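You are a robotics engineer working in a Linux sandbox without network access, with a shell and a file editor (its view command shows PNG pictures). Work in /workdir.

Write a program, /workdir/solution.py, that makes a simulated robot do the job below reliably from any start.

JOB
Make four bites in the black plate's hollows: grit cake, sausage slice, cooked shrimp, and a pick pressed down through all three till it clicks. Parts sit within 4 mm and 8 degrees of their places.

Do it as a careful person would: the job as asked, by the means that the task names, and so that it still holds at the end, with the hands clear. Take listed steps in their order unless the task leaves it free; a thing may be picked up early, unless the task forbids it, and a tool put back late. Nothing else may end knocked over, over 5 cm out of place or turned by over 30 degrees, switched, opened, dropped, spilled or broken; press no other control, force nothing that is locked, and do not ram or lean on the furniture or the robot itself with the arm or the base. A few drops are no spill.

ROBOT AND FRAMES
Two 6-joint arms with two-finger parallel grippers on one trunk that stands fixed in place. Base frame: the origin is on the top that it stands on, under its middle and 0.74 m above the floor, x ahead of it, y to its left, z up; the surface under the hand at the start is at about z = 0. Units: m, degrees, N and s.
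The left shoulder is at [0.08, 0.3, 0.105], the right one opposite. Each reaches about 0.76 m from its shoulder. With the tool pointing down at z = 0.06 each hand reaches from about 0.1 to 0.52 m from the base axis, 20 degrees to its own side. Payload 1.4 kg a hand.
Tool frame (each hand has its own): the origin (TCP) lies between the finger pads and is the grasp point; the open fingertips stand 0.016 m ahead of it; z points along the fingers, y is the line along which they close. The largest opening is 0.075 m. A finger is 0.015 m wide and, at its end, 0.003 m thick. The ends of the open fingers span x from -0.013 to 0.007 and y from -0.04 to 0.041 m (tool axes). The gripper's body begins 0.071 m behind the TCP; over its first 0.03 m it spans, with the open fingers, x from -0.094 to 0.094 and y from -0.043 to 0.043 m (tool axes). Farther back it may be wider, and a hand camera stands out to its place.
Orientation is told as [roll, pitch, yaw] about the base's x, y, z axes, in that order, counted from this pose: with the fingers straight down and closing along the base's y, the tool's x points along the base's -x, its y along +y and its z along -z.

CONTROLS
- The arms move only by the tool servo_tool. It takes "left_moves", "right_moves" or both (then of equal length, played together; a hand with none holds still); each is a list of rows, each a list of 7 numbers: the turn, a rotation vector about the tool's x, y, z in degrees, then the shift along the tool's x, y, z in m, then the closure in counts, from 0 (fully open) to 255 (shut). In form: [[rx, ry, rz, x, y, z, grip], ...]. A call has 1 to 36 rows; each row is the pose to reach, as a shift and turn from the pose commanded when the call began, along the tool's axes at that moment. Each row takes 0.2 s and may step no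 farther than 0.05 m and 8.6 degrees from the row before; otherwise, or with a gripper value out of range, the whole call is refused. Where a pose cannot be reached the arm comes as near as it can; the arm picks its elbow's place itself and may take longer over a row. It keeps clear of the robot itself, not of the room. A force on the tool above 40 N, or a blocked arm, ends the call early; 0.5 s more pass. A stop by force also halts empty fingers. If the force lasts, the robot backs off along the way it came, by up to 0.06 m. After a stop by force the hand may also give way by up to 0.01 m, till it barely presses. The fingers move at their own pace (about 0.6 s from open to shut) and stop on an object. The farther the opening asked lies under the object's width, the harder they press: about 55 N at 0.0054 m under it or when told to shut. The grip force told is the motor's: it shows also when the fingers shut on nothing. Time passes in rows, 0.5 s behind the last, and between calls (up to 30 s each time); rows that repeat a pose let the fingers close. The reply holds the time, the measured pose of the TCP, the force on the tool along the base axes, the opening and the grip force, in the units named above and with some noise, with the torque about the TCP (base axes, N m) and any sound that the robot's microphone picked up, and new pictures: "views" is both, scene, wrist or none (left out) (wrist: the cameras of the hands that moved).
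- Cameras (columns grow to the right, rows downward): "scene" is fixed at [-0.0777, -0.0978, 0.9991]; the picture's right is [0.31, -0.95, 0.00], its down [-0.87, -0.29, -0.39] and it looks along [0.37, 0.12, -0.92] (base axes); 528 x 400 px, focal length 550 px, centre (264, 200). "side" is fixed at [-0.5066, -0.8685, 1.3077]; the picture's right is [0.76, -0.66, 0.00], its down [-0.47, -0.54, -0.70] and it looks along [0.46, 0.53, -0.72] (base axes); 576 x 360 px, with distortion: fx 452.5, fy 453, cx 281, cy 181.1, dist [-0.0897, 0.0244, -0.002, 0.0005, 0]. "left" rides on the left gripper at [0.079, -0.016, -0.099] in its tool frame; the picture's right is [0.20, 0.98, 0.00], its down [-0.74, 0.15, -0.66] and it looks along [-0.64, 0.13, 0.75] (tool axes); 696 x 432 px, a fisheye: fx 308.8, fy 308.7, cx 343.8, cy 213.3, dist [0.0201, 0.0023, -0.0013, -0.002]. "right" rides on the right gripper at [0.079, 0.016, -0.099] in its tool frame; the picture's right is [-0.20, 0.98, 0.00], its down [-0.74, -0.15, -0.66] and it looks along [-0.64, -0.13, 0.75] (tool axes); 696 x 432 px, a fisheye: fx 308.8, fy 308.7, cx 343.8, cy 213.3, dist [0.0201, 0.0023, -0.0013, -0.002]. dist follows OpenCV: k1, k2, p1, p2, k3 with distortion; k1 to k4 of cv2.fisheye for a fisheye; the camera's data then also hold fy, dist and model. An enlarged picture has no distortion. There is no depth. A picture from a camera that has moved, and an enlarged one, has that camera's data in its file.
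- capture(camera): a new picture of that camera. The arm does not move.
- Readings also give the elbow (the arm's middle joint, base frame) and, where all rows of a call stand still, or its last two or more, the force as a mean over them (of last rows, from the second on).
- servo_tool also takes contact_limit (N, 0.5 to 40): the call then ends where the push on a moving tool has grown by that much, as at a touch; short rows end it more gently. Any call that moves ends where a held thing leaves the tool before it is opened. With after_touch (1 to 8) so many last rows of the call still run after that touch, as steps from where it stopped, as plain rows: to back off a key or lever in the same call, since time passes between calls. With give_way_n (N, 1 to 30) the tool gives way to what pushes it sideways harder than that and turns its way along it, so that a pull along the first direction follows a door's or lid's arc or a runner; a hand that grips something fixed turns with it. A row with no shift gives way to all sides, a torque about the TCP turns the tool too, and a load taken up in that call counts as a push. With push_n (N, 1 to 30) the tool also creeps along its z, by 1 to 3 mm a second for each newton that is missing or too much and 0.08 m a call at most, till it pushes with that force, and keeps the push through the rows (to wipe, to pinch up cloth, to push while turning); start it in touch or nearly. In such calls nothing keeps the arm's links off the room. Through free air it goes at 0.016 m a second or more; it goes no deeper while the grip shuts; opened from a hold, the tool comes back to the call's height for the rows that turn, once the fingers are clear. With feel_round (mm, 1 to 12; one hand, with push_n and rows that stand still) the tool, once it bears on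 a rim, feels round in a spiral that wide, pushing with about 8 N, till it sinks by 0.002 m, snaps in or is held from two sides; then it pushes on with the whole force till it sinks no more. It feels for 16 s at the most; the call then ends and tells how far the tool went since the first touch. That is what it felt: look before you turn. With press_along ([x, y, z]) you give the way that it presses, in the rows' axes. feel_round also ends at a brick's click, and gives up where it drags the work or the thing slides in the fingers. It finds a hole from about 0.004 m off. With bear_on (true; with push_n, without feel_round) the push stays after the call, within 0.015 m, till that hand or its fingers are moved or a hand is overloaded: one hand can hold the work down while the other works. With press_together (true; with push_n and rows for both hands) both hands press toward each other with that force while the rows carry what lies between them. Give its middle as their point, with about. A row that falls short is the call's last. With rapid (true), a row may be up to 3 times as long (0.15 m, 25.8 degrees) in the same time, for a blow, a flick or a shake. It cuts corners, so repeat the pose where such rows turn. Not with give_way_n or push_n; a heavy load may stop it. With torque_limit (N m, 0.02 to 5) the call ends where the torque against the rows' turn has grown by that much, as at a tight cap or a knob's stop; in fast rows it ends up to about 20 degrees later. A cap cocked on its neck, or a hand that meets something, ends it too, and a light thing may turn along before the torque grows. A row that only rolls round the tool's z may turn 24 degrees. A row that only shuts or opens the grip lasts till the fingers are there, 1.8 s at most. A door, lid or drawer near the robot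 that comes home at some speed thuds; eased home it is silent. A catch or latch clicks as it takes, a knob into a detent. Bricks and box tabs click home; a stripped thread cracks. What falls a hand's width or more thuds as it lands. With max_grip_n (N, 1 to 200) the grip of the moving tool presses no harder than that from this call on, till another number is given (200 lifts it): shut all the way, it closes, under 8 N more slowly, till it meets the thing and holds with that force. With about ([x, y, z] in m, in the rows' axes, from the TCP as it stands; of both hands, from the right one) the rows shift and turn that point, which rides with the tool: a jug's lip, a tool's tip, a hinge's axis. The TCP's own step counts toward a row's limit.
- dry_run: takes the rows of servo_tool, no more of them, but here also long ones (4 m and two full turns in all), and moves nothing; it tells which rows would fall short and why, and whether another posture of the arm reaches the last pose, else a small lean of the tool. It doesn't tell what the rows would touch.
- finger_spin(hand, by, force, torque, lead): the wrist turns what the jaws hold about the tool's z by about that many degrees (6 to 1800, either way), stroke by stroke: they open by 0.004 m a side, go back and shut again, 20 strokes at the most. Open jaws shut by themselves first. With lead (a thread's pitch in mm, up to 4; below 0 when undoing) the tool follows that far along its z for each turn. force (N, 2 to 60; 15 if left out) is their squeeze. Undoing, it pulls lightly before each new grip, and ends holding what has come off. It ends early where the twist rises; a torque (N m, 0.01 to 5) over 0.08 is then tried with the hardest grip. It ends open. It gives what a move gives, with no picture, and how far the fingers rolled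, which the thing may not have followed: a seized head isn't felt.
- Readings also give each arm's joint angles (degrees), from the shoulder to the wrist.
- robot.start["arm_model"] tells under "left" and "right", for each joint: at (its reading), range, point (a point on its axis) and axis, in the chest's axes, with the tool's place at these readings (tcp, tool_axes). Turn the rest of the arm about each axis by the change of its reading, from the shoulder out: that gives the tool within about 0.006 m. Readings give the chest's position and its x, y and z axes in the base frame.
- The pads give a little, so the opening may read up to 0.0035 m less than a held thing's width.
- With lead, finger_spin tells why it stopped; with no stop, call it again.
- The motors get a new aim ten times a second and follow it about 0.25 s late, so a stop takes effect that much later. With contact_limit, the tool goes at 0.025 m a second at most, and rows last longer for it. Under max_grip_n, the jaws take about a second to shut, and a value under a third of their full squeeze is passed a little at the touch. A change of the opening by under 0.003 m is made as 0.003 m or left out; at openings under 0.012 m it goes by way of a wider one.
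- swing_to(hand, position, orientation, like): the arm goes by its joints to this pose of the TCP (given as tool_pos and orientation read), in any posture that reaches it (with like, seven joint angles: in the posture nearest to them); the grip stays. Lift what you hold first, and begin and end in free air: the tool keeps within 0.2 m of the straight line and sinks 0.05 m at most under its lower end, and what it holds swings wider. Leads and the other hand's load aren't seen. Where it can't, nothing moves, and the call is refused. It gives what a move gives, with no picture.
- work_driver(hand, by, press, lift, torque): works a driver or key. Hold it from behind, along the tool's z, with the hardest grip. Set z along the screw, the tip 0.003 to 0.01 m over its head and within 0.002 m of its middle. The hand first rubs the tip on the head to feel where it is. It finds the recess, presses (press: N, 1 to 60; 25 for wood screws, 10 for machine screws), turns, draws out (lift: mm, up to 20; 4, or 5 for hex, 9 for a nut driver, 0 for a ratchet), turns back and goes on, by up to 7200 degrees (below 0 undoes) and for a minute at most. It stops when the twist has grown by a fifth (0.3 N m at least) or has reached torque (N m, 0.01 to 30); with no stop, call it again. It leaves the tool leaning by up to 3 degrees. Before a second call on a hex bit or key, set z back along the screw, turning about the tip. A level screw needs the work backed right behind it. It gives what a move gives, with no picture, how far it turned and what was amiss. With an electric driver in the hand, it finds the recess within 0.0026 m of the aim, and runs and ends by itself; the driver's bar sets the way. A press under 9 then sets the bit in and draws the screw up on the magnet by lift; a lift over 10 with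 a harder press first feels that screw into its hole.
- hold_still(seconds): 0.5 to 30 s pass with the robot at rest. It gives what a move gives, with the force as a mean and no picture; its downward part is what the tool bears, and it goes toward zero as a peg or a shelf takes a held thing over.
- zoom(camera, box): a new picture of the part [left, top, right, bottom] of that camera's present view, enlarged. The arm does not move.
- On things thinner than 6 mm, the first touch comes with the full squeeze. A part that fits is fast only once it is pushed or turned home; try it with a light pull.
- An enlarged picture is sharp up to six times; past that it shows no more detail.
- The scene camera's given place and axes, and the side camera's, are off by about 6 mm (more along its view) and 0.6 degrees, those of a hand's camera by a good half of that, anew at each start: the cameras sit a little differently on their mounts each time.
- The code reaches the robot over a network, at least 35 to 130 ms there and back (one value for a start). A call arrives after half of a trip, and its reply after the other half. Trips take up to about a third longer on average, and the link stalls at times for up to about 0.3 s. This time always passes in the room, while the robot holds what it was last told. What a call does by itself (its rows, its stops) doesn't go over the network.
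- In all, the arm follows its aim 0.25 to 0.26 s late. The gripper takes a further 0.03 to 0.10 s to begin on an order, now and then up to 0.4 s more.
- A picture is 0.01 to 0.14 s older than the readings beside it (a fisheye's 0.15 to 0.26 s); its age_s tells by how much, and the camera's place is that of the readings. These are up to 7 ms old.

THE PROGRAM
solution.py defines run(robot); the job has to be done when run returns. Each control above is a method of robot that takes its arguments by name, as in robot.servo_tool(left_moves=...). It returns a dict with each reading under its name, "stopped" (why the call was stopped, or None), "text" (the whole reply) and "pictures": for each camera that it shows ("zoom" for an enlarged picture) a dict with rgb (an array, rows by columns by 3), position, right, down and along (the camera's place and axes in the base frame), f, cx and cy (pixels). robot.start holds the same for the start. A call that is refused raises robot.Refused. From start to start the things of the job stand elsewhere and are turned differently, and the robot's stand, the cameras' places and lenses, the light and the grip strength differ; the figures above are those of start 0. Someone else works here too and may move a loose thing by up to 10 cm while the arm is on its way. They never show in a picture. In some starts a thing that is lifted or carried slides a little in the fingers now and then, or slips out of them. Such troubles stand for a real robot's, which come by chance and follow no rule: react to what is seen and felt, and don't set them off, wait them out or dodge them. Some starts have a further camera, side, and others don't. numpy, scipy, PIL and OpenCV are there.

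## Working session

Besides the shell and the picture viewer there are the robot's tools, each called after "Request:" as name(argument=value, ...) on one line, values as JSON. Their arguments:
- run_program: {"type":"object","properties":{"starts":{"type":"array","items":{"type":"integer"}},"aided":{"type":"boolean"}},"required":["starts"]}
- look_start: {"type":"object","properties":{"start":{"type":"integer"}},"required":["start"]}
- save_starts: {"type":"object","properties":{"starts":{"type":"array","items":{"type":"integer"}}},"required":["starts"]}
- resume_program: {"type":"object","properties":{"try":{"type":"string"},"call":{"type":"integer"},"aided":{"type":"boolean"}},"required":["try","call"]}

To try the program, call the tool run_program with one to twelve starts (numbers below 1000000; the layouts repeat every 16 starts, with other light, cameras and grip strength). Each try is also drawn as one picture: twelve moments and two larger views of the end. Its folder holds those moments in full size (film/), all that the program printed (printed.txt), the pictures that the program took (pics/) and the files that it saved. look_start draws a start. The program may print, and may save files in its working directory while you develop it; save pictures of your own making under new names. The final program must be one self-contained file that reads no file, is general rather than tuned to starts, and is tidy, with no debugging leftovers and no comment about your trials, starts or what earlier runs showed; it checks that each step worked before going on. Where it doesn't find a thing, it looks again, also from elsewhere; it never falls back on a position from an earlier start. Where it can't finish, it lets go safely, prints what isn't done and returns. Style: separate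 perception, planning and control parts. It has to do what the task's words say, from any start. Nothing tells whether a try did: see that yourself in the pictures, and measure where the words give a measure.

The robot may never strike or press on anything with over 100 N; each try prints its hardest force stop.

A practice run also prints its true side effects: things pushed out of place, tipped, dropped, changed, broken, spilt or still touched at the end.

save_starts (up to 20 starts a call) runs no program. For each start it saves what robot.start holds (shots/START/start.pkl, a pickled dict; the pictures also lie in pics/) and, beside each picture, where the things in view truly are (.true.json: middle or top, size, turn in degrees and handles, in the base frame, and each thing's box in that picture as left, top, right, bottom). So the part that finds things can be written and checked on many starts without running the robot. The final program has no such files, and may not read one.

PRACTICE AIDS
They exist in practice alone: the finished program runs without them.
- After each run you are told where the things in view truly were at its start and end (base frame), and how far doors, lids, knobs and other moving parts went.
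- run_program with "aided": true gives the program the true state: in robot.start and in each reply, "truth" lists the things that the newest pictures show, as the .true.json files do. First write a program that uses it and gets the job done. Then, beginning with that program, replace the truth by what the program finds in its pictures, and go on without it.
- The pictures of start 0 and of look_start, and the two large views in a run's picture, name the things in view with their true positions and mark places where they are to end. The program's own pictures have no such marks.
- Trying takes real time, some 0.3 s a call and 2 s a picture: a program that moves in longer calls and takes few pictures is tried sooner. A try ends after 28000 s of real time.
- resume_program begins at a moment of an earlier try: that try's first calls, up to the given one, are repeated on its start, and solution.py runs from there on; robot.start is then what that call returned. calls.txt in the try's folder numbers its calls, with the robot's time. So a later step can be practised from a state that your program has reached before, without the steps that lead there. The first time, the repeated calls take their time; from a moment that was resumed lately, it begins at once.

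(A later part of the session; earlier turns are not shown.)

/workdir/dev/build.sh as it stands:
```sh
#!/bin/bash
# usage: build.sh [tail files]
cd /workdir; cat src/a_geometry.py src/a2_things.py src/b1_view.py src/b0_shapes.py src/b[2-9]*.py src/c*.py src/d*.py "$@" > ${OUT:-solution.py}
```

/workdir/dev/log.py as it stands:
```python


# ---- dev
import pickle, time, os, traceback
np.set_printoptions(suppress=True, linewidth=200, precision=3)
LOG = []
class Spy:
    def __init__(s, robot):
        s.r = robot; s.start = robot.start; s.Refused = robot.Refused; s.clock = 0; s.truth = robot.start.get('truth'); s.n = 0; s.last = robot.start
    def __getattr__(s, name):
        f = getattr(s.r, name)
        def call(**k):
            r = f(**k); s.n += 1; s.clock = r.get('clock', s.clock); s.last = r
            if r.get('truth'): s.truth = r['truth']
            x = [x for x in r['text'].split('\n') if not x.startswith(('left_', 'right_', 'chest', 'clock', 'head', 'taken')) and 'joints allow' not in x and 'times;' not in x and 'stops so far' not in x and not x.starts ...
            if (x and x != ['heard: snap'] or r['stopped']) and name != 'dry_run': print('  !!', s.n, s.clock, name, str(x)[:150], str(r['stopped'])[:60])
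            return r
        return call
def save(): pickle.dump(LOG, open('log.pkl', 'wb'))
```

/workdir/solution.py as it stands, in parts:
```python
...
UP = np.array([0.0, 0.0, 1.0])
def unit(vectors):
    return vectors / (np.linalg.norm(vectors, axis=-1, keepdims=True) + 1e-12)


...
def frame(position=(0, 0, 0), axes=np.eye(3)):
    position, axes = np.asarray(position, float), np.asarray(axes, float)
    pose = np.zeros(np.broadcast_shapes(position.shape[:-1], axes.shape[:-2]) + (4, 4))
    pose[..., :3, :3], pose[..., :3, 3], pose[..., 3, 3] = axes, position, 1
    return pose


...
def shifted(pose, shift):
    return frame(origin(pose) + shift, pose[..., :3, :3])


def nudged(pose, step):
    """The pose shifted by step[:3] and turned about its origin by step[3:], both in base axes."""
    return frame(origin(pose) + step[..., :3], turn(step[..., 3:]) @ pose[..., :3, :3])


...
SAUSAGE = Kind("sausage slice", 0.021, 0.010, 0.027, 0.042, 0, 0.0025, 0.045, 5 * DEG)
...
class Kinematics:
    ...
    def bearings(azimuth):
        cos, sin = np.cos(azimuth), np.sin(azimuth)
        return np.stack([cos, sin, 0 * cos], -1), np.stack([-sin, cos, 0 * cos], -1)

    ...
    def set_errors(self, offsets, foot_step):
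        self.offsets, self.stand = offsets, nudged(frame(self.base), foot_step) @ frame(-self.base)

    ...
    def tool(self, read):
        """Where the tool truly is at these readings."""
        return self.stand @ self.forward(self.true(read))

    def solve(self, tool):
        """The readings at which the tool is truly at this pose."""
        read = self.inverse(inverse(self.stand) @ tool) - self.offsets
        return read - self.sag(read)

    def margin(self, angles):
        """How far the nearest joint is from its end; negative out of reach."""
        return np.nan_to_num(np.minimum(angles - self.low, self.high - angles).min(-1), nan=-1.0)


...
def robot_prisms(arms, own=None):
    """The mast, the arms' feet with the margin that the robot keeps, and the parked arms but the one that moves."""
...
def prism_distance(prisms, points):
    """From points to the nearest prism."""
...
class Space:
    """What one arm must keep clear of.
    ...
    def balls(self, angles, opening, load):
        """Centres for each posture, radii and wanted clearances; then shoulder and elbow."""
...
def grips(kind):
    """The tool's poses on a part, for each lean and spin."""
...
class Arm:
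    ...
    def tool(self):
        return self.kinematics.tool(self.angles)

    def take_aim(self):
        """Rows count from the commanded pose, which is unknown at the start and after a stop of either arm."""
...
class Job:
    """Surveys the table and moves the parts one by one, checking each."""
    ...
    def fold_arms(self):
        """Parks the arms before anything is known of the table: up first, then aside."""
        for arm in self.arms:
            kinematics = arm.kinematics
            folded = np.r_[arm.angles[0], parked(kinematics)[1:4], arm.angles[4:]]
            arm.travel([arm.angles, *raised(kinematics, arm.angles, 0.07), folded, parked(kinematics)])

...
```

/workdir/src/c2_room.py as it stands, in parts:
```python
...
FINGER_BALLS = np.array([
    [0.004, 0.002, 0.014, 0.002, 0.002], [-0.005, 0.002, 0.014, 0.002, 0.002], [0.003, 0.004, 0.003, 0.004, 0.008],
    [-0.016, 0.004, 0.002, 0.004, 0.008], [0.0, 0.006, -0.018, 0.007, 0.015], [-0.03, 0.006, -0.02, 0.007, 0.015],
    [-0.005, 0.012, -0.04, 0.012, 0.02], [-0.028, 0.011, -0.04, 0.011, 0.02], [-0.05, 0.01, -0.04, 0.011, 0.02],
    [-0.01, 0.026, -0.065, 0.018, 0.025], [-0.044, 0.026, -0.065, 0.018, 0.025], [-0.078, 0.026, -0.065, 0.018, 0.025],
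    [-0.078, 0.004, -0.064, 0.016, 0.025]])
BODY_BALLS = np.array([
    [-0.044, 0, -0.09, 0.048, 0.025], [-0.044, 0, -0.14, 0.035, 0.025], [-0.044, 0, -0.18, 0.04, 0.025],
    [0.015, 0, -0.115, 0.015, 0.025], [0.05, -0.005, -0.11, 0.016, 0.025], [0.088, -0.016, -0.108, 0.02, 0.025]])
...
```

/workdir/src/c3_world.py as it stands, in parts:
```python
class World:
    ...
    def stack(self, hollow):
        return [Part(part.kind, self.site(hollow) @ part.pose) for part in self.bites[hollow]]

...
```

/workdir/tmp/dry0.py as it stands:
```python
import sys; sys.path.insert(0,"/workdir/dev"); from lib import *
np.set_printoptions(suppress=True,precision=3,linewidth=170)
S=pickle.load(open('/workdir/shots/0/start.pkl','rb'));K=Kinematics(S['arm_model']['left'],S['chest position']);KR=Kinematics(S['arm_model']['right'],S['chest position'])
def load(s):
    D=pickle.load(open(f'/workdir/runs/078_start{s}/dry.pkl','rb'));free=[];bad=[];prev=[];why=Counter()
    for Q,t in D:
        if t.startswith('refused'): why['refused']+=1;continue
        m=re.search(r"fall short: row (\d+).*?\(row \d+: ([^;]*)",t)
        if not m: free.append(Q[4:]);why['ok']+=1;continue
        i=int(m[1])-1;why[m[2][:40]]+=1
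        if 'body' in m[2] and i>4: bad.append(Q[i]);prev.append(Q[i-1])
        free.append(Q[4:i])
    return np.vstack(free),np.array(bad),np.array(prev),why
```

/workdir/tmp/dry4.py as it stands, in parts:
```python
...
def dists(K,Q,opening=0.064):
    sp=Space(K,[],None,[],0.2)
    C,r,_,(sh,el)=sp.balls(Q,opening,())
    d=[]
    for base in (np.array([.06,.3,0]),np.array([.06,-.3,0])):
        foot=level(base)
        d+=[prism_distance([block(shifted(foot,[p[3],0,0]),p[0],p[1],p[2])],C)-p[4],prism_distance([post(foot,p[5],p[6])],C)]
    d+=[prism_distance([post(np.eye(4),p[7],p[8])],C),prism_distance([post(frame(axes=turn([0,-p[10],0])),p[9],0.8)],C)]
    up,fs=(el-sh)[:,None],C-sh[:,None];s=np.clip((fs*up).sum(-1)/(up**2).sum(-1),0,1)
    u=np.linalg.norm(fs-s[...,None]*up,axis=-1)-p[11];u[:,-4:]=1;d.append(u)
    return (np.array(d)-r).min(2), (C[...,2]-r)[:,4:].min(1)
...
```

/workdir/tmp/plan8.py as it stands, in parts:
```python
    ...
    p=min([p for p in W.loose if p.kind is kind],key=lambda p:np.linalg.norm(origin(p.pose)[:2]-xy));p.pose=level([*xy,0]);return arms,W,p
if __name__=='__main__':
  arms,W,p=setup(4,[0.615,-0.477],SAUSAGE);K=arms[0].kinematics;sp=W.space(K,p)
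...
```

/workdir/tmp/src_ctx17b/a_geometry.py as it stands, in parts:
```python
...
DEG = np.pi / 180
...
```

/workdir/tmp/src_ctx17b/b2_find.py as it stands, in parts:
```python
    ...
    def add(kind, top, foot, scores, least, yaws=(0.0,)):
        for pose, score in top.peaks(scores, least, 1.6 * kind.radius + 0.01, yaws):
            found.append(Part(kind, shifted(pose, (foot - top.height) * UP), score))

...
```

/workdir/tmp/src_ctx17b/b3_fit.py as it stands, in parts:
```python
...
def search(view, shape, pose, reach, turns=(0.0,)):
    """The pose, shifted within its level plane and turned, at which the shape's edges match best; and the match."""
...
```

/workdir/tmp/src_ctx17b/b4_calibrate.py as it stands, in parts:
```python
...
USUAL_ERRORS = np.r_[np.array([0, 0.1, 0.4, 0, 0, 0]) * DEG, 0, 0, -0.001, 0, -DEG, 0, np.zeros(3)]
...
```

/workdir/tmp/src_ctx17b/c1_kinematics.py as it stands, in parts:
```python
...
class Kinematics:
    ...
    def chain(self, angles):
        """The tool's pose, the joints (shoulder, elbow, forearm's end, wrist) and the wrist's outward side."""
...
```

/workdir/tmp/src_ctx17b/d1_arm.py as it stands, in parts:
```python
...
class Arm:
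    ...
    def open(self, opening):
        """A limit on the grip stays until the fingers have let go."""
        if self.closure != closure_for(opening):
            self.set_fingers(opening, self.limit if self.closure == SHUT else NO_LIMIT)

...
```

```bash
cd /workdir && cat > tmp/dry6.py <<'EOF'
exec(open('/workdir/tmp/dry4.py').read().split('G=grips')[0])
import glob
rows=set()
for f in sorted(glob.glob('/workdir/runs/07[69]_start*/trace.txt')):
    for l in open(f):
        m=re.search(r'BARRED (\w+) (\d) of ([34]) \[(.*)\] ([\d.]+)',l)
        if m and m[3]=='3': rows.add((f[14:25],m[1],m[4],m[5]))
for f,a,q,o in sorted(rows):
    k=K if a=='left' else KR;q=np.array([list(map(float,q.split()))])*DEG
    d,_=dists(k,q,float(o));print(f,a,(q[0]/DEG).round(),(d[:,0]*1e3).round())
EOF
python tmp/dry6.py; for s in 27; do grep -E "calib|MOVE saus" runs/079_start$s/trace.txt | tail -12; done;  grep -E "MOVE saus.*-0.3[789]" runs/07[0369]_start*/trace.txt | grep -v 079_start27 | head -20
```

```text
475 633 MOVE sausage slice right [0.137 -0.397 -0.001] -> 2 cost 29.7 lean -7
494 644 MOVE sausage slice right [0.136 -0.398 -0.000] -> 2 cost 30.6 lean 0
499 658 MOVE sausage slice right [0.136 -0.397 -0.001] -> 2 cost 29.9 lean 20
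503 663 MOVE sausage slice right [0.136 -0.397 -0.001] -> 2 cost 31.8 lean 35
507 666 MOVE sausage slice right [0.136 -0.397 -0.001] -> 2 cost 34.6 lean 20
511 669 MOVE sausage slice right [0.136 -0.397 -0.001] -> 2 cost 35.0 lean -7
515 674 MOVE sausage slice right [0.137 -0.398 -0.001] -> 2 cost 35.9 lean 28
519 679 MOVE sausage slice right [0.136 -0.397 -0.001] -> 2 cost 38.2 lean 35
542 695 MOVE sausage slice right [0.137 -0.398 -0.000] -> 2 cost 37.1 lean 0
547 708 MOVE sausage slice right [0.136 -0.397 -0.001] -> 2 cost 40.0 lean -7
554 712 MOVE sausage slice right [0.137 -0.397 -0.001] -> 2 cost 41.8 lean 28
591 776 MOVE sausage slice left [0.307 -0.178 0.026] -> 2 cost 0.5 lean -22
runs/070_start59/trace.txt:354 536 MOVE sausage slice right [0.151 -0.376 -0.000] -> 3 cost 3.0 lean 20
runs/070_start59/trace.txt:362 550 MOVE sausage slice right [0.150 -0.376 -0.001] -> 3 cost 4.3 lean 20
runs/070_start59/trace.txt:366 558 MOVE sausage slice right [0.150 -0.377 -0.001] -> 3 cost 4.7 lean 10
runs/070_start59/trace.txt:370 565 MOVE sausage slice right [0.150 -0.376 -0.001] -> 3 cost 5.1 lean 0
runs/070_start59/trace.txt:374 572 MOVE sausage slice right [0.151 -0.377 -0.001] -> 3 cost 6.2 lean 35
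runs/070_start59/trace.txt:378 579 MOVE sausage slice right [0.150 -0.377 -0.001] -> 3 cost 6.4 lean -7
runs/070_start59/trace.txt:382 585 MOVE sausage slice right [0.151 -0.377 -0.001] -> 3 cost 7.2 lean 28
runs/070_start59/trace.txt:386 592 MOVE sausage slice right [0.150 -0.376 -0.001] -> 3 cost 7.9 lean 28
runs/070_start59/trace.txt:390 600 MOVE sausage slice right [0.150 -0.377 -0.001] -> 3 cost 9.3 lean 20
runs/073_start75/trace.txt:383 515 MOVE sausage slice right [0.133 -0.372 -0.000] -> 3 cost 0.8 lean 10
runs/073_start77/trace.txt:322 487 MOVE sausage slice right [0.231 -0.382 -0.000] -> 3 cost 0.0 lean -7
runs/079_start107/trace.txt:339 483 MOVE sausage slice right [0.137 -0.380 -0.000] -> 3 cost 4.2 lean 0
runs/079_start107/trace.txt:347 500 MOVE sausage slice right [0.137 -0.380 -0.001] -> 3 cost 4.7 lean 20
runs/079_start107/trace.txt:351 505 MOVE sausage slice right [0.136 -0.380 -0.001] -> 3 cost 6.1 lean -7
runs/079_start107/trace.txt:355 511 MOVE sausage slice right [0.138 -0.380 -0.001] -> 3 cost 6.1 lean 35
runs/079_start43/trace.txt:354 532 MOVE sausage slice right [0.137 -0.387 -0.000] -> 3 cost 4.1 lean 20
runs/079_start43/trace.txt:362 548 MOVE sausage slice right [0.136 -0.387 -0.001] -> 3 cost 4.5 lean 0
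runs/079_start43/trace.txt:366 554 MOVE sausage slice right [0.137 -0.386 -0.001] -> 3 cost 6.0 lean -7
runs/079_start43/trace.txt:370 560 MOVE sausage slice right [0.138 -0.387 -0.001] -> 3 cost 6.1 lean 35
runs/079_start59/trace.txt:348 524 MOVE sausage slice right [0.151 -0.376 -0.000] -> 3 cost 4.4 lean 0Traceback (most recent call last):
  File "/workdir/tmp/dry6.py", line 10, in <module>
    d,_=dists(k,q,float(o));print(f,a,(q[0]/DEG).round(),(d[:,0]*1e3).round())
        ~~~~~^^^^^^^^^^^^^^
  File "<string>", line 5, in dists
TypeError: Space.__init__() missing 1 required positional argument: 'least_room'
```

```bash
cd /workdir && sed -i 's/sp=Space(K,\[\],None,\[\],0.2)/sp=Space(K,[],[],None,[],0.2)/' tmp/dry4.py && python tmp/dry6.py; python - <<'EOF'
exec(open('/workdir/tmp/dry0.py').read())
print(K.low/DEG,K.high/DEG,K.links,K.hand,K.shoulder)
print(KR.low/DEG,KR.high/DEG)
print(USUAL_ERRORS)
EOF
cat src/a2_things.py
```

```text
076_start80 left [-108.  -30.  135.   65.    7.   33.] [ -2.  39. 279. 342.  44.  51.  25.]
076_start80 left [-44. -13. 131.  74.  -7.  44.] [ -7.  31. 310. 384. 126. 143.  13.]
076_start91 left [-120.  -11.  127.   76.    6.  -43.] [-19.  42. 272. 334.  40.  30.  22.]
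076_start91 left [-127.   -3.  124.   78.   13.  -39.] [-19.  50. 273. 346.  42.  47.  30.]
076_start91 left [-67.   5. 122.  81. -18.  35.] [-20.  52. 228. 292.  52.  77.  33.]
076_start91 left [-72.  -2. 124.  79. -13.  37.] [-23.  48. 229. 287.  51.  77.  28.]
076_start91 left [-77. -11. 128.  76.  -8.  44.] [-27.  37. 242. 296.  54.  80.  17.]
076_start91 left [-89. -37. 138.  70. -19. -52.] [ -8.  25. 276. 344.  53.  79.  10.]
076_start91 left [-94. -15. 128.  72.  -1.  16.] [ -6.  28. 243. 290.  31.  42.   8.]
079_start10 right [-31. -26. 135.  72.   0.  37.] [491. 527.  27.  20. 289. 195.  11.]
079_start10 right [-37. -33. 137.  71.   4.  38.] [464. 500.  30.  12. 262. 166.   7.]
079_start10 right [ -7. -11. 133.  75. -12.  41.] [457. 533.  12.  19. 275. 255.   4.]
079_start15 left [-166.  -11.  132.   78.  -12.   27.] [ 18.  20. 411. 487. 180. 194.   5.]
079_start27 right [-31. -25. 135.  72.   0.  37.] [494. 529.  26.  20. 292. 198.  11.]
079_start27 right [-31. -26. 135.  72.   0.  38.] [491. 527.  27.  22. 289. 195.  11.]
079_start27 right [-32. -25. 135.  72.   0.  34.] [492. 528.  27.  14. 291. 197.   4.]
079_start27 right [-32. -26. 136.  73.   0.  39.] [490. 525.  17.  20. 288. 193.   4.]
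079_start27 right [-36. -33. 137.  72.   5.  43.] [466. 502.  26.  21. 264. 167.   4.]
079_start27 right [-37. -33. 137.  71.   4.  39.] [464. 500.  29.  14. 262. 166.   9.]
079_start27 right [-37. -33. 138.  72.   5.  43.] [464. 500.  21.  17. 262. 166.   2.]
079_start27 right [ -6. -11. 133.  75. -12.  41.] [454. 530.  13.  19. 272. 255.   3.]
079_start27 right [ -7. -11. 133.  75. -12.  41.] [457. 533.  12.  19. 275. 255.   3.]
079_start27 right [ -7. -11. 133.  75. -12.  42.] [456. 532.  12.  18. 274. 255.   3.]
079_start27 right [ 10.   1. 134.  76. -21.  36.] [437. 513.   2.   8. 247. 266.   0.]
079_start27 right [  3.  -6. 134.  76. -17.  40.] [442. 518.   4.  10. 255. 267.  -2.]
079_start31 left [-165.  -12.  132.   78.  -11.   25.] [ 18.  19. 407. 482. 176. 190.   7.]
079_start43 right [-31. -26. 135.  72.   0.  37.] [491. 527.  27.  20. 289. 195.  11.]
079_start43 right [-37. -33. 137.  71.   4.  39.] [464. 500.  29.  14. 262. 166.   9.]
079_start43 right [ -7. -11. 133.  75. -12.  41.] [457. 533.  12.  19. 275. 255.   4.]
079_start47 left [-166.  -12.  132.   78.  -11.   27.] [ 18.  20. 409. 485. 178. 192.   6.]
079_start59 right [-31. -25. 135.  72.   0.  37.] [494. 529.  26.  20. 292. 198.  11.]
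079_start59 right [-31. -26. 135.  72.   0.  37.] [491. 527.  27.  20. 289. 195.  11.]
079_start59 right [-33. -27. 136.  73.   0.  39.] [486. 522.  18.  21. 284. 189.   4.]
079_start59 right [-37. -33. 137.  71.   4.  38.] [464. 500.  30.  12. 262. 166.   7.]
079_start59 right [ -7. -11. 133.  75. -12.  41.] [457. 533.  12.  19. 275. 255.   4.]
079_start59 right [ 10.   1. 134.  76. -21.  36.] [437. 513.   3.   8. 247. 266.   1.]
079_start59 right [  3.  -6. 134.  76. -17.  40.] [443. 519.   5.  10. 256. 267.  -2.]
079_start91 right [-31. -26. 135.  72.   0.  38.] [491. 527.  27.  22. 289. 195.  11.]
079_start91 right [-33. -27. 136.  73.   0.  40.] [486. 522.  17.  20. 284. 189.   3.]
079_start91 right [-37. -33. 138.  71.   4.  39.] [464. 500.  25.  13. 262. 166.   7.]
079_start91 right [ -6. -11. 134.  75. -13.  42.] [455. 531.   7.  14. 270. 255.   0.]
079_start91 right [ -7. -12. 134.  75. -13.  42.] [457. 533.   8.  14. 273. 253.   0.]
079_start91 right [ 10.   0. 134.  76. -21.  37.] [437. 513.   5.   9. 248. 266.   0.]
079_start91 right [  3.  -6. 134.  75. -17.  40.] [443. 519.   8.  13. 257. 267.   1.]
[-172.998  -88.011  -11.722  -74.261  -87.999 -118.006] [148.002 117.989 161.278 101.739  88.001 117.994] [0.264 0.252 0.074] [ 0.044 -0.     0.166] (np.float64(0.020000999975001255), np.float64(0.1051))
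[-147.996  -88.011  -11.761  -74.231  -88.002 -118.001] [173.004 117.989 161.239 101.769  87.998 117.999]
[ 0.     0.002  0.007  0.     0.     0.     0.     0.    -0.001  0.    -0.017  0.     0.     0.     0.   ]


@dataclass(frozen=True)
class Kind:
    name: str
    radius: float
    height: float
    seat: float  # the height of its underside in a finished bite
    width: float  # the opening at which the fingers touch it
    force: float  # with which the fingers shut on it, in N; 0 where shutting may dent it
    clearance: float  # of the fingertips over its underside
    lift: float  # how far it goes straight up and down
    lean: float  # of the hand, where there is a choice


CAKE = Kind("grit cake", 0.026, 0.020, 0.007, 0.0495, 2.5, 0.008, 0.045, 5 * DEG)
SAUSAGE = Kind("sausage slice", 0.021, 0.010, 0.027, 0.042, 0, 0.0025, 0.045, 5 * DEG)
SHRIMP = Kind("shrimp", 0.022, 0.015, 0.037, 0.0408, 0, 0.002, 0.045, 5 * DEG)
PICK = Kind("pick", 0.007, 0.078, 0.011, 0.013, 40, 0.059, 0.056, 15 * DEG)
KINDS = (CAKE, SAUSAGE, SHRIMP, PICK)

# The recipe card's steps: which part goes into which hollows, counted from the left.
STEPS = [(CAKE, (0, 1, 2, 3)), *[(kind, hollows) for hollows in ((0,), (1, 2, 3)) for kind in KINDS[1:]]]
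SHRIMP_MIDDLE, SHRIMP_WIDTH = np.array([0.0008, 0.0019, 0]), 0.041  # between fingers that just touch it
SHRIMP_TURN = 119 * DEG  # of its open side from the plate's x, as the card draws it

PLATE_SIZE = np.array([0.324, 0.092, 0.012])
PLATE_CORNER = 0.0203
HOLLOWS = np.array([[x, 0, 0] for x in (-0.117, -0.039, 0.039, 0.117)])  # the plate's x points to the robot's right
HOLLOW_RADIUS = 0.0295
HOLE_RADIUS = 0.0033
TRAY_FLOOR, HOLDER_FLOOR = 0.004, 0.005
STANDS = {SHRIMP: (0.05, 0.0), PICK: (0.032, 0.03)}  # radius and height of the piece of tray or holder under one part
PICK_HEAD = 0.069  # its middle, from the tip
CARD_WIDTH, CARD_LENGTH, CARD_LEAN = 0.42, 0.297, 32 * DEG
WALL_BEHIND_CARD = 0.19

FULL_OPENING = 0.075
FINGERS_DOWN = np.diag([-1.0, 1.0, -1.0])
PAD_POINT = np.array([-0.001, 0, 0.012])  # in tool axes; it meets a held part's axis


@dataclass(eq=False)
class Part:
    kind: Kind
    pose: np.ndarray
    score: float = 0.0
```

```bash
cd /workdir && cat > dev/t_dry.py <<'EOF'


# ---- dev: dry-run map
def _work(j):
    j.fold_arms()
    rng=np.random.default_rng(int(abs(j.scene_pose[0,3])*1e6));D=[]
    arm=j.arms[1];arm.take_aim();K=arm.kinematics
    op=[0.064,0.0565,0.042][int(abs(j.scene_pose[0,3])*1e6)%3]
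    arm.open(op);arm.take_aim()
    K.set_errors(np.zeros(6),np.zeros(6));K.sag=lambda q:0*q
    j.arms[0].kinematics.set_errors(np.zeros(6),np.zeros(6))
    body=robot_prisms([a.kinematics for a in j.arms],K);sp=Space(K,[],body,None,[],0.2)
    def dist(Q):
        C,r,_,(sh,el)=sp.balls(Q,op,())
        d=prism_distance(body,C);up,fs=(el-sh)[:,None],C[:,:-4]-sh[:,None];s=np.clip((fs*up).sum(-1)/(up**2).sum(-1),0,1)
        d[:,:-4]=np.minimum(d[:,:-4],np.linalg.norm(fs-s[...,None]*up,axis=-1)-0.037);return (d-r).min(1)
    G=grips(SAUSAGE).reshape(-1,4,4);t0=time.time()
    while len(D)<2000 and time.time()-t0<900:
        n=300;az=rng.uniform(-175,130,n)*DEG;r=rng.uniform(0.08,0.2,n) if rng.random()<0.75 else rng.uniform(0.2,0.35,n)
        P=frame(K.base+np.column_stack([r*np.cos(az),r*np.sin(az),rng.choice([0,0,0,0.005,0.02,0.045,0.08],n)]))@G[rng.integers(len(G),size=n)]
        q=K.solve(P);q=q[K.margin(q)>6*DEG];d=dist(q);q=q[(d>-0.004)&(d<0.015)][:12]
        for q0 in q:
            T=K.tool(q0);e=np.eye(6)[:3]*0.003;qq=K.solve(nudged(T,np.vstack([e,-e])))
            if np.isnan(qq).any(): continue
            dd=dist(qq);g=dd[:3]-dd[3:]
            if np.linalg.norm(g)<0.002: continue
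            g=unit(unit(g)+0.2*rng.normal(size=3));d0=dist(q0[None])[0]
            fine=K.solve(shifted(T,np.outer(np.linspace(0.021,-0.018,27)-d0,g)))
            out=K.bearings(q0[0])[0];pre=K.solve(shifted(T,0.035*g+0.03*UP+0.02*out))
            if K.margin(pre)<2*DEG or K.margin(fine).min()<2*DEG: continue
            mid=np.array([q0[0] if abs(q0[0]+95*DEG)>45*DEG else np.clip(q0[0],-60*DEG,9),-10*DEG,85*DEG,85*DEG,0,q0[5]])
            Q=np.vstack([np.linspace(arm.aim,mid,5)[1:],np.linspace(mid,pre,6)[1:],fine])
            try: t=j.robot.dry_run(**arm.rows(Q))['text']
            except j.robot.Refused as e: t='refused '+str(e)
            D.append((Q,t[:400]))
    pickle.dump((op,arm.opening,D),open('dry.pkl','wb'))
Job.work=_work;Job.report=lambda j:0
EOF
dev/build.sh dev/log.py dev/t_dry.py && echo 'import time' >> solution.py
```

```text
(no output)
```

Request:
run_program(starts=[1,2,3,4,5,6])

```text
start 1: the program ran to its end; ended at 121 s after 2007 calls; force stops 0; side effects: none; picture: runs/080_start1/film.png
truly, at the start (base frame, m): long stoneware plate middle [0.271, -0.075, 0.006], turned -92.0 degrees; grit cake middle [0.065, 0.146, 0.01], turned -45.0 degrees; sausage slice middle [0.392, 0.276, 0.005], turned -129.0 degrees; cooked shrimp middle [0.406, 0.034, 0.011], turned -75.0 degrees; grit cake middle [0.284, 0.254, 0.01], turned 34.0 degrees; sausage slice middle [0.477, 0.253, 0.005], turned -11.0 degrees; cooked shrimp middle [0.415, -0.044, 0.011], turned 15.0 degrees; grit cake middle [0.405, 0.159, 0.01], turned 113.0 degrees; sausage slice middle [0.13, -0.066, 0.005], turned -106.0 degrees; cooked shrimp middle [0.421, -0.12, 0.011], turned 130.0 degrees; grit cake middle [0.137, 0.037, 0.01],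 turned -50.0 degrees; sausage slice middle [0.137, -0.161, 0.005], turned -157.0 degrees; cooked shrimp middle [0.428, -0.198, 0.011], turned -155.0 degrees; bamboo pick middle [0.245, -0.339, 0.044], turned -98.0 degrees; bamboo pick middle [0.291, -0.345, 0.044], turned -98.0 degrees; bamboo pick middle [0.337, -0.352, 0.044], turned -98.0 degrees
truly, at the end (base frame, m): long stoneware plate middle [0.271, -0.075, 0.006], turned -92.0 degrees; grit cake middle [0.065, 0.146, 0.01], turned -45.0 degrees; sausage slice middle [0.392, 0.276, 0.005], turned -129.0 degrees; cooked shrimp middle [0.406, 0.034, 0.011], turned -75.0 degrees; grit cake middle [0.284, 0.254, 0.01], turned 34.0 degrees; sausage slice middle [0.477, 0.253, 0.005], turned -11.0 degrees; cooked shrimp middle [0.415, -0.044, 0.011], turned 15.0 degrees; grit cake middle [0.405, 0.159, 0.01], turned 113.0 degrees; sausage slice middle [0.13, -0.066, 0.005], turned -106.0 degrees; cooked shrimp middle [0.421, -0.12, 0.011], turned 130.0 degrees; grit cake middle [0.137, 0.037, 0.01], turned -50.0 degrees; sausage slice middle [0.137, -0.161, 0.005], turned -157.0 degrees; cooked shrimp middle [0.428, -0.198, 0.011], turned -155.0 degrees; bamboo pick middle [0.245, -0.339, 0.044], turned -98.0 degrees; bamboo pick middle [0.291, -0.345, 0.044], turned -98.0 degrees; bamboo pick middle [0.337, -0.352, 0.044], turned -98.0 degrees

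start 2: the program ran to its end; ended at 199 s after 2017 calls; force stops 0; side effects: none; picture: runs/080_start2/film.png
truly, at the start (base frame, m): long stoneware plate middle [0.306, 0.217, 0.006], turned 85.0 degrees; grit cake middle [0.326, 0.456, 0.01], turned -145.0 degrees; sausage slice middle [0.413, 0.502, 0.005], turned 13.0 degrees; cooked shrimp middle [0.441, 0.272, 0.011], turned -74.0 degrees; grit cake middle [0.108, 0.49, 0.01], turned -94.0 degrees; sausage slice middle [0.501, 0.574, 0.005], turned 38.0 degrees; cooked shrimp middle [0.45, 0.194, 0.011], turned 16.0 degrees; grit cake middle [0.162, 0.168, 0.01], turned 36.0 degrees; sausage slice middle [0.16, 0.247, 0.005], turned 80.0 degrees; cooked shrimp middle [0.458, 0.118, 0.011], turned 131.0 degrees; grit cake middle [0.159, 0.343, 0.01], turned 119.0 degrees; sausage slice middle [0.249, -0.028, 0.005], turned 10.0 degrees; cooked shrimp middle [0.466, 0.04, 0.011], turned -154.0 degrees; bamboo pick middle [0.381, -0.082, 0.044], turned -89.0 degrees; bamboo pick middle [0.427, -0.081, 0.044], turned -89.0 degrees; bamboo pick middle [0.473, -0.08, 0.044], turned -89.0 degrees
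truly, at the end (base frame, m): long stoneware plate middle [0.306, 0.217, 0.006], turned 85.0 degrees; grit cake middle [0.326, 0.456, 0.01], turned -145.0 degrees; sausage slice middle [0.413, 0.502, 0.005], turned 13.0 degrees; cooked shrimp middle [0.441, 0.272, 0.011], turned -74.0 degrees; grit cake middle [0.108, 0.49, 0.01], turned -94.0 degrees; sausage slice middle [0.501, 0.574, 0.005], turned 38.0 degrees; cooked shrimp middle [0.45, 0.194, 0.011], turned 16.0 degrees; grit cake middle [0.162, 0.168, 0.01], turned 36.0 degrees; sausage slice middle [0.16, 0.247, 0.005], turned 80.0 degrees; cooked shrimp middle [0.458, 0.118, 0.011], turned 131.0 degrees; grit cake middle [0.159, 0.343, 0.01], turned 119.0 degrees; sausage slice middle [0.249, -0.028, 0.005], turned 10.0 degrees; cooked shrimp middle [0.466, 0.04, 0.011], turned -154.0 degrees; bamboo pick middle [0.381, -0.082, 0.044], turned -89.0 degrees; bamboo pick middle [0.427, -0.081, 0.044], turned -89.0 degrees; bamboo pick middle [0.473, -0.08, 0.044], turned -89.0 degrees

start 3: the program ran to its end; ended at 123 s after 2017 calls; force stops 0; side effects: none; picture: runs/080_start3/film.png
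truly, at the start (base frame, m): long stoneware plate middle [0.197, 0.023, 0.006], turned -87.0 degrees; grit cake middle [0.339, 0.359, 0.01], turned 1.0 degrees; sausage slice middle [0.496, 0.322, 0.005], turned 147.0 degrees; cooked shrimp middle [0.329, 0.157, 0.011], turned -72.0 degrees; grit cake middle [0.189, 0.343, 0.01], turned -121.0 degrees; sausage slice middle [0.187, 0.238, 0.005], turned -35.0 degrees; cooked shrimp middle [0.341, 0.08, 0.011], turned 18.0 degrees; grit cake middle [0.068, 0.135, 0.01], turned -108.0 degrees; sausage slice middle [0.086, 0.049, 0.005], turned -150.0 degrees; cooked shrimp middle [0.35, 0.004, 0.011], turned 133.0 degrees; grit cake middle [0.317, 0.462, 0.01], turned 35.0 degrees; sausage slice middle [0.007, -0.095, 0.005], turned 85.0 degrees; cooked shrimp middle [0.36, -0.074, 0.011], turned -152.0 degrees; bamboo pick middle [0.229, -0.247, 0.044], turned -68.0 degrees; bamboo pick middle [0.272, -0.229, 0.044], turned -68.0 degrees; bamboo pick middle [0.315, -0.212, 0.044], turned -68.0 degrees
truly, at the end (base frame, m): long stoneware plate middle [0.197, 0.023, 0.006], turned -87.0 degrees; grit cake middle [0.339, 0.359, 0.01], turned 1.0 degrees; sausage slice middle [0.496, 0.322, 0.005], turned 147.0 degrees; cooked shrimp middle [0.329, 0.157, 0.011], turned -72.0 degrees; grit cake middle [0.189, 0.343, 0.01], turned -121.0 degrees; sausage slice middle [0.187, 0.238, 0.005], turned -35.0 degrees; cooked shrimp middle [0.341, 0.08, 0.011], turned 18.0 degrees; grit cake middle [0.068, 0.135, 0.01], turned -108.0 degrees; sausage slice middle [0.086, 0.049, 0.005], turned -150.0 degrees; cooked shrimp middle [0.35, 0.004, 0.011], turned 133.0 degrees; grit cake middle [0.317, 0.462, 0.01], turned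 35.0 degrees; sausage slice middle [0.007, -0.095, 0.005], turned 85.0 degrees; cooked shrimp middle [0.36, -0.074, 0.011], turned -152.0 degrees; bamboo pick middle [0.229, -0.247, 0.044], turned -68.0 degrees; bamboo pick middle [0.272, -0.229, 0.044], turned -68.0 degrees; bamboo pick middle [0.315, -0.212, 0.044], turned -68.0 degrees

start 4: the program ran to its end; ended at 302 s after 2009 calls; force stops 0; side effects: none; picture: runs/080_start4/film.png
truly, at the start (base frame, m): long stoneware plate middle [0.293, -0.161, 0.006], turned -91.0 degrees; grit cake middle [0.462, 0.164, 0.01], turned 90.0 degrees; sausage slice middle [0.093, 0.03, 0.005], turned 29.0 degrees; cooked shrimp middle [0.463, -0.081, 0.011], turned -85.0 degrees; grit cake middle [0.079, -0.107, 0.01], turned -98.0 degrees; sausage slice middle [0.336, 0.057, 0.005], turned 68.0 degrees; cooked shrimp middle [0.458, -0.159, 0.011], turned 5.0 degrees; grit cake middle [0.607, 0.098, 0.01], turned 66.0 degrees; sausage slice middle [0.256, -0.571, 0.005], turned 0.0 degrees; cooked shrimp middle [0.451, -0.235, 0.011], turned 120.0 degrees; grit cake middle [0.34, 0.175, 0.01], turned -27.0 degrees; sausage slice middle [0.615, -0.477, 0.005], turned 44.0 degrees; cooked shrimp middle [0.444, -0.313, 0.011], turned -165.0 degrees; bamboo pick middle [0.319, -0.491, 0.044], turned -101.0 degrees; bamboo pick middle [0.364, -0.5, 0.044], turned -101.0 degrees; bamboo pick middle [0.409, -0.509, 0.044], turned -101.0 degrees
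truly, at the end (base frame, m): long stoneware plate middle [0.293, -0.161, 0.006], turned -91.0 degrees; grit cake middle [0.462, 0.164, 0.01], turned 90.0 degrees; sausage slice middle [0.093, 0.03, 0.005], turned 29.0 degrees; cooked shrimp middle [0.463, -0.081, 0.011], turned -85.0 degrees; grit cake middle [0.079, -0.107, 0.01], turned -98.0 degrees; sausage slice middle [0.336, 0.057, 0.005], turned 68.0 degrees; cooked shrimp middle [0.458, -0.159, 0.011], turned 5.0 degrees; grit cake middle [0.607, 0.098, 0.01], turned 66.0 degrees; sausage slice middle [0.256, -0.571, 0.005], turned 0.0 degrees; cooked shrimp middle [0.451, -0.235, 0.011], turned 120.0 degrees; grit cake middle [0.34, 0.175, 0.01], turned -27.0 degrees; sausage slice middle [0.615, -0.477, 0.005], turned 44.0 degrees; cooked shrimp middle [0.444, -0.313, 0.011], turned -165.0 degrees; bamboo pick middle [0.319, -0.491, 0.044], turned -101.0 degrees; bamboo pick middle [0.364, -0.5, 0.044], turned -101.0 degrees; bamboo pick middle [0.409, -0.509, 0.044], turned -101.0 degrees

start 5: the program ran to its end; ended at 300 s after 2013 calls; force stops 0; side effects: none; picture: runs/080_start5/film.png
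truly, at the start (base frame, m): long stoneware plate middle [0.312, 0.075, 0.006], turned -94.0 degrees; grit cake middle [0.478, 0.521, 0.01], turned 174.0 degrees; sausage slice middle [0.158, 0.228, 0.005], turned -21.0 degrees; cooked shrimp middle [0.438, 0.217, 0.011], turned -80.0 degrees; grit cake middle [0.301, 0.412, 0.01], turned 65.0 degrees; sausage slice middle [0.486, 0.404, 0.005], turned 121.0 degrees; cooked shrimp middle [0.438, 0.14, 0.011], turned 10.0 degrees; grit cake middle [0.398, 0.388, 0.01], turned -44.0 degrees; sausage slice middle [0.202, -0.014, 0.005], turned 130.0 degrees; cooked shrimp middle [0.437, 0.063, 0.011], turned 125.0 degrees; grit cake middle [0.192, 0.356, 0.01], turned 161.0 degrees; sausage slice middle [0.543, -0.212, 0.005], turned -157.0 degrees; cooked shrimp middle [0.436, -0.016, 0.011], turned -160.0 degrees; bamboo pick middle [0.331, -0.147, 0.044], turned -106.0 degrees; bamboo pick middle [0.375, -0.16, 0.044], turned -106.0 degrees; bamboo pick middle [0.419, -0.173, 0.044], turned -106.0 degrees
truly, at the end (base frame, m): long stoneware plate middle [0.312, 0.075, 0.006], turned -94.0 degrees; grit cake middle [0.478, 0.521, 0.01], turned 174.0 degrees; sausage slice middle [0.158, 0.228, 0.005], turned -21.0 degrees; cooked shrimp middle [0.438, 0.217, 0.011], turned -80.0 degrees; grit cake middle [0.301, 0.412, 0.01], turned 65.0 degrees; sausage slice middle [0.486, 0.404, 0.005], turned 121.0 degrees; cooked shrimp middle [0.438, 0.14, 0.011], turned 10.0 degrees; grit cake middle [0.398, 0.388, 0.01], turned -44.0 degrees; sausage slice middle [0.202, -0.014, 0.005], turned 130.0 degrees; cooked shrimp middle [0.437, 0.063, 0.011], turned 125.0 degrees; grit cake middle [0.192, 0.356, 0.01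], turned 161.0 degrees; sausage slice middle [0.543, -0.212, 0.005], turned -157.0 degrees; cooked shrimp middle [0.436, -0.016, 0.011], turned -160.0 degrees; bamboo pick middle [0.331, -0.147, 0.044], turned -106.0 degrees; bamboo pick middle [0.375, -0.16, 0.044], turned -106.0 degrees; bamboo pick middle [0.419, -0.173, 0.044], turned -106.0 degrees

start 6: the program ran to its end; ended at 139 s after 2017 calls; force stops 0; side effects: none; picture: runs/080_start6/film.png
truly, at the start (base frame, m): long stoneware plate middle [0.323, 0.121, 0.006], turned -87.0 degrees; grit cake middle [0.352, 0.468, 0.01], turned -82.0 degrees; sausage slice middle [0.211, 0.14, 0.005], turned 175.0 degrees; cooked shrimp middle [0.446, 0.221, 0.011], turned -76.0 degrees; grit cake middle [0.513, 0.355, 0.01], turned 136.0 degrees; sausage slice middle [0.427, 0.53, 0.005], turned 27.0 degrees; cooked shrimp middle [0.452, 0.143, 0.011], turned 14.0 degrees; grit cake middle [0.181, 0.289, 0.01], turned 118.0 degrees; sausage slice middle [0.171, 0.039, 0.005], turned -54.0 degrees; cooked shrimp middle [0.457, 0.067, 0.011], turned 129.0 degrees; grit cake middle [0.393, 0.385, 0.01], turned 123.0 degrees; sausage slice middle [0.161, -0.149, 0.005], turned -114.0 degrees; cooked shrimp middle [0.462, -0.011, 0.011], turned -156.0 degrees; bamboo pick middle [0.305, -0.151, 0.044], turned -75.0 degrees; bamboo pick middle [0.349, -0.139, 0.044], turned -75.0 degrees; bamboo pick middle [0.393, -0.127, 0.044], turned -75.0 degrees
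truly, at the end (base frame, m): long stoneware plate middle [0.323, 0.121, 0.006], turned -87.0 degrees; grit cake middle [0.352, 0.468, 0.01], turned -82.0 degrees; sausage slice middle [0.211, 0.14, 0.005], turned 175.0 degrees; cooked shrimp middle [0.446, 0.221, 0.011], turned -76.0 degrees; grit cake middle [0.513, 0.355, 0.01], turned 136.0 degrees; sausage slice middle [0.427, 0.53, 0.005], turned 27.0 degrees; cooked shrimp middle [0.452, 0.143, 0.011], turned 14.0 degrees; grit cake middle [0.181, 0.289, 0.01], turned 118.0 degrees; sausage slice middle [0.171, 0.039, 0.005], turned -54.0 degrees; cooked shrimp middle [0.457, 0.067, 0.011], turned 129.0 degrees; grit cake middle [0.393, 0.385, 0.01], turned 123.0 degrees; sausage slice middle [0.161, -0.149, 0.005], turned -114.0 degrees; cooked shrimp middle [0.462, -0.011, 0.011], turned -156.0 degrees; bamboo pick middle [0.305, -0.151, 0.044], turned -75.0 degrees; bamboo pick middle [0.349, -0.139, 0.044], turned -75.0 degrees; bamboo pick middle [0.393, -0.127, 0.044], turned -75.0 degrees
```

```bash
cd /workdir && cat > tmp/dry7.py <<'EOF'
exec(open('/workdir/tmp/dry0.py').read())
K.set_errors(np.zeros(6),np.zeros(6));K.true=lambda q:q
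Bq=[];Bo=[];Fq=[];Fo=[];why=Counter()
for s in range(1,7):
    op,o,D=pickle.load(open(f'/workdir/runs/080_start{s}/dry.pkl','rb'))
    for Q,t in D:
        if t.startswith('refused'): why['ref']+=1;continue
        m=re.search(r"fall short: row (\d+).*?\(row \d+: ([^;]*)",t)
        if not m: why['ok']+=1;Fq.append(Q[-1]);Fo.append(o);continue
        i=int(m[1])-1
        if 'body' not in m[2]: why['other']+=1;continue
        if i<10: why['early%d'%i]+=1;continue
        why['fine']+=1;Bq.append((Q[i]+Q[i-1])/2);Bo.append(o)
    print(s,op,o)
print(why)
Bq,Bo,Fq,Fo=map(np.array,(Bq,Bo,Fq,Fo));pickle.dump((Bq,Bo,Fq,Fo),open('/workdir/tmp/bound.pkl','wb'))
EOF
python tmp/dry7.py
cat > tmp/dry8.py <<'EOF'
exec(open('/workdir/tmp/dry0.py').read())
K.set_errors(np.zeros(6),np.zeros(6));K.true=lambda q:q
Bq,Bo,Fq,Fo=pickle.load(open('/workdir/tmp/bound.pkl','rb'))
def geo(Q,O,FB=FINGER_BALLS[:,:4],BB=BODY_BALLS[:,:4],armr=0.043):
    tool,joints,outward=K.chain(Q)
    f=np.repeat(FB[None,:,:3],len(Q),0);f[...,1]+=O[:,None]/2
    H=np.concatenate([f,f*[1,-1,1],np.repeat(BB[None,:,:3],len(Q),0)],1)
    C=np.einsum('nij,nbj->nbi',tool[:,:3,:3],H)+tool[:,None,:3,3]
    sh,el,fore,wrist=joints
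    arm=np.stack([wrist+0.062*outward,fore,*np.linspace(fore,el,5)[1:]],-2)
    return np.concatenate([C,arm],1),np.r_[FB[:,3],FB[:,3],BB[:,3],[armr]*6],sh,el
if __name__=='__main__':
    C,r,sh,el=geo(Bq,Bo)
    body=robot_prisms([KR,K],K)
    d=[prism_distance([b],C) for b in body]
    up,fs=(el-sh)[:,None],C-sh[:,None];s=np.clip((fs*up).sum(-1)/(up**2).sum(-1),0,1)
    u=np.linalg.norm(fs-s[...,None]*up,axis=-1)-0.037;u[:,-4:]=1;d.append(u)
    d=np.array(d)-r;b=d.min((0,2));w=d.min(2).argmin(0);ball=d.min(0).argmin(1)
    print(np.percentile(b,[1,10,50,90,99])*1e3)
    for k in np.unique(w):
        for j in np.unique(ball):
            m=(w==k)&(ball==j)
            if m.sum()>25: print('prism',k,'ball',j,m.sum(),np.percentile(b[m],[5,50,95])*1e3, 's %.2f'%np.median(s[m,j]))
EOF
python tmp/dry8.py
```

```text
1 0.064 0.0641
2 0.0565 0.0559
3 0.0565 0.056
4 0.064 0.0639
5 0.0565 0.0562
6 0.064 0.064
Counter({'fine': 7993, 'ok': 1671, 'early6': 890, 'early3': 520, 'early5': 288, 'early9': 254, 'early7': 253, 'early8': 98, 'early2': 69, 'early4': 2})
[-16.654 -12.365  -4.972   4.159   9.586]
prism 0 ball 0 32 [-13.7    -5.836  -1.777] s 0.00
prism 0 ball 13 30 [-10.198  -3.977  -1.737] s 0.00
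prism 0 ball 24 29 [-16.103 -12.528  -5.044] s 0.09
prism 0 ball 31 65 [-13.813  -9.949  -5.382] s 0.00
prism 1 ball 22 40 [-16.816 -10.33   -4.373] s 0.00
prism 1 ball 24 38 [-16.704 -12.78   -4.837] s 0.00
prism 2 ball 32 112 [-17.373 -14.691  -3.398] s 0.17
prism 7 ball 0 263 [-13.802  -6.405   5.004] s 0.00
prism 7 ball 2 182 [-12.772  -4.664   2.839] s 0.00
prism 7 ball 3 29 [-8.356 -4.822 -0.118] s 0.00
prism 7 ball 4 109 [-8.4   -4.619  2.081] s 0.00
prism 7 ball 5 34 [-8.513 -4.63  -1.808] s 0.00
prism 7 ball 6 377 [-11.686  -4.301   4.112] s 0.00
prism 7 ball 7 34 [-12.349  -7.648  -1.131] s 0.00
prism 7 ball 8 38 [-9.892 -6.279  0.32 ] s 0.00
prism 7 ball 9 380 [-15.101  -8.441   2.525] s 0.00
prism 7 ball 10 39 [-16.41  -12.365   0.347] s 0.00
prism 7 ball 11 83 [-15.676  -9.399  -2.01 ] s 0.00
prism 7 ball 13 229 [-14.332  -7.624   2.445] s 0.00
prism 7 ball 15 138 [-12.516  -6.256   0.066] s 0.00
prism 7 ball 16 34 [-9.549 -5.619 -0.195] s 0.00
prism 7 ball 17 72 [-8.275 -4.41   2.516] s 0.00
prism 7 ball 18 35 [-7.841 -4.904 -0.522] s 0.00
prism 7 ball 19 306 [-11.147  -5.066   2.592] s 0.00
prism 7 ball 20 46 [-12.111  -7.848  -1.758] s 0.00
prism 7 ball 21 65 [-9.083 -5.041  0.513] s 0.00
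prism 7 ball 22 294 [-15.174  -7.788   2.199] s 0.00
prism 7 ball 24 111 [-16.887 -10.232  -1.58 ] s 0.00
prism 7 ball 30 61 [-14.965  -8.923   0.867] s 0.00
prism 7 ball 31 965 [-14.864  -9.064   1.971] s 0.00
prism 8 ball 31 53 [-6.591 -2.27   7.581] s 0.00
prism 9 ball 4 48 [6.951 8.467 9.769] s 0.00
prism 9 ball 9 506 [-7.999 -0.814  7.395] s 0.00
prism 9 ball 10 63 [-9.437 -6.467 -0.222] s 0.00
prism 9 ball 11 105 [-8.922 -6.218 -1.32 ] s 0.00
prism 9 ball 22 429 [-8.586 -3.042  7.018] s 0.00
prism 9 ball 23 87 [-10.453  -6.49   -0.511] s 0.00
prism 9 ball 24 109 [-8.311 -4.877 -0.672] s 0.00
prism 9 ball 30 133 [-5.783  1.061  6.45 ] s 0.00
prism 9 ball 31 1685 [-9.398  0.765  7.592] s 0.08
```

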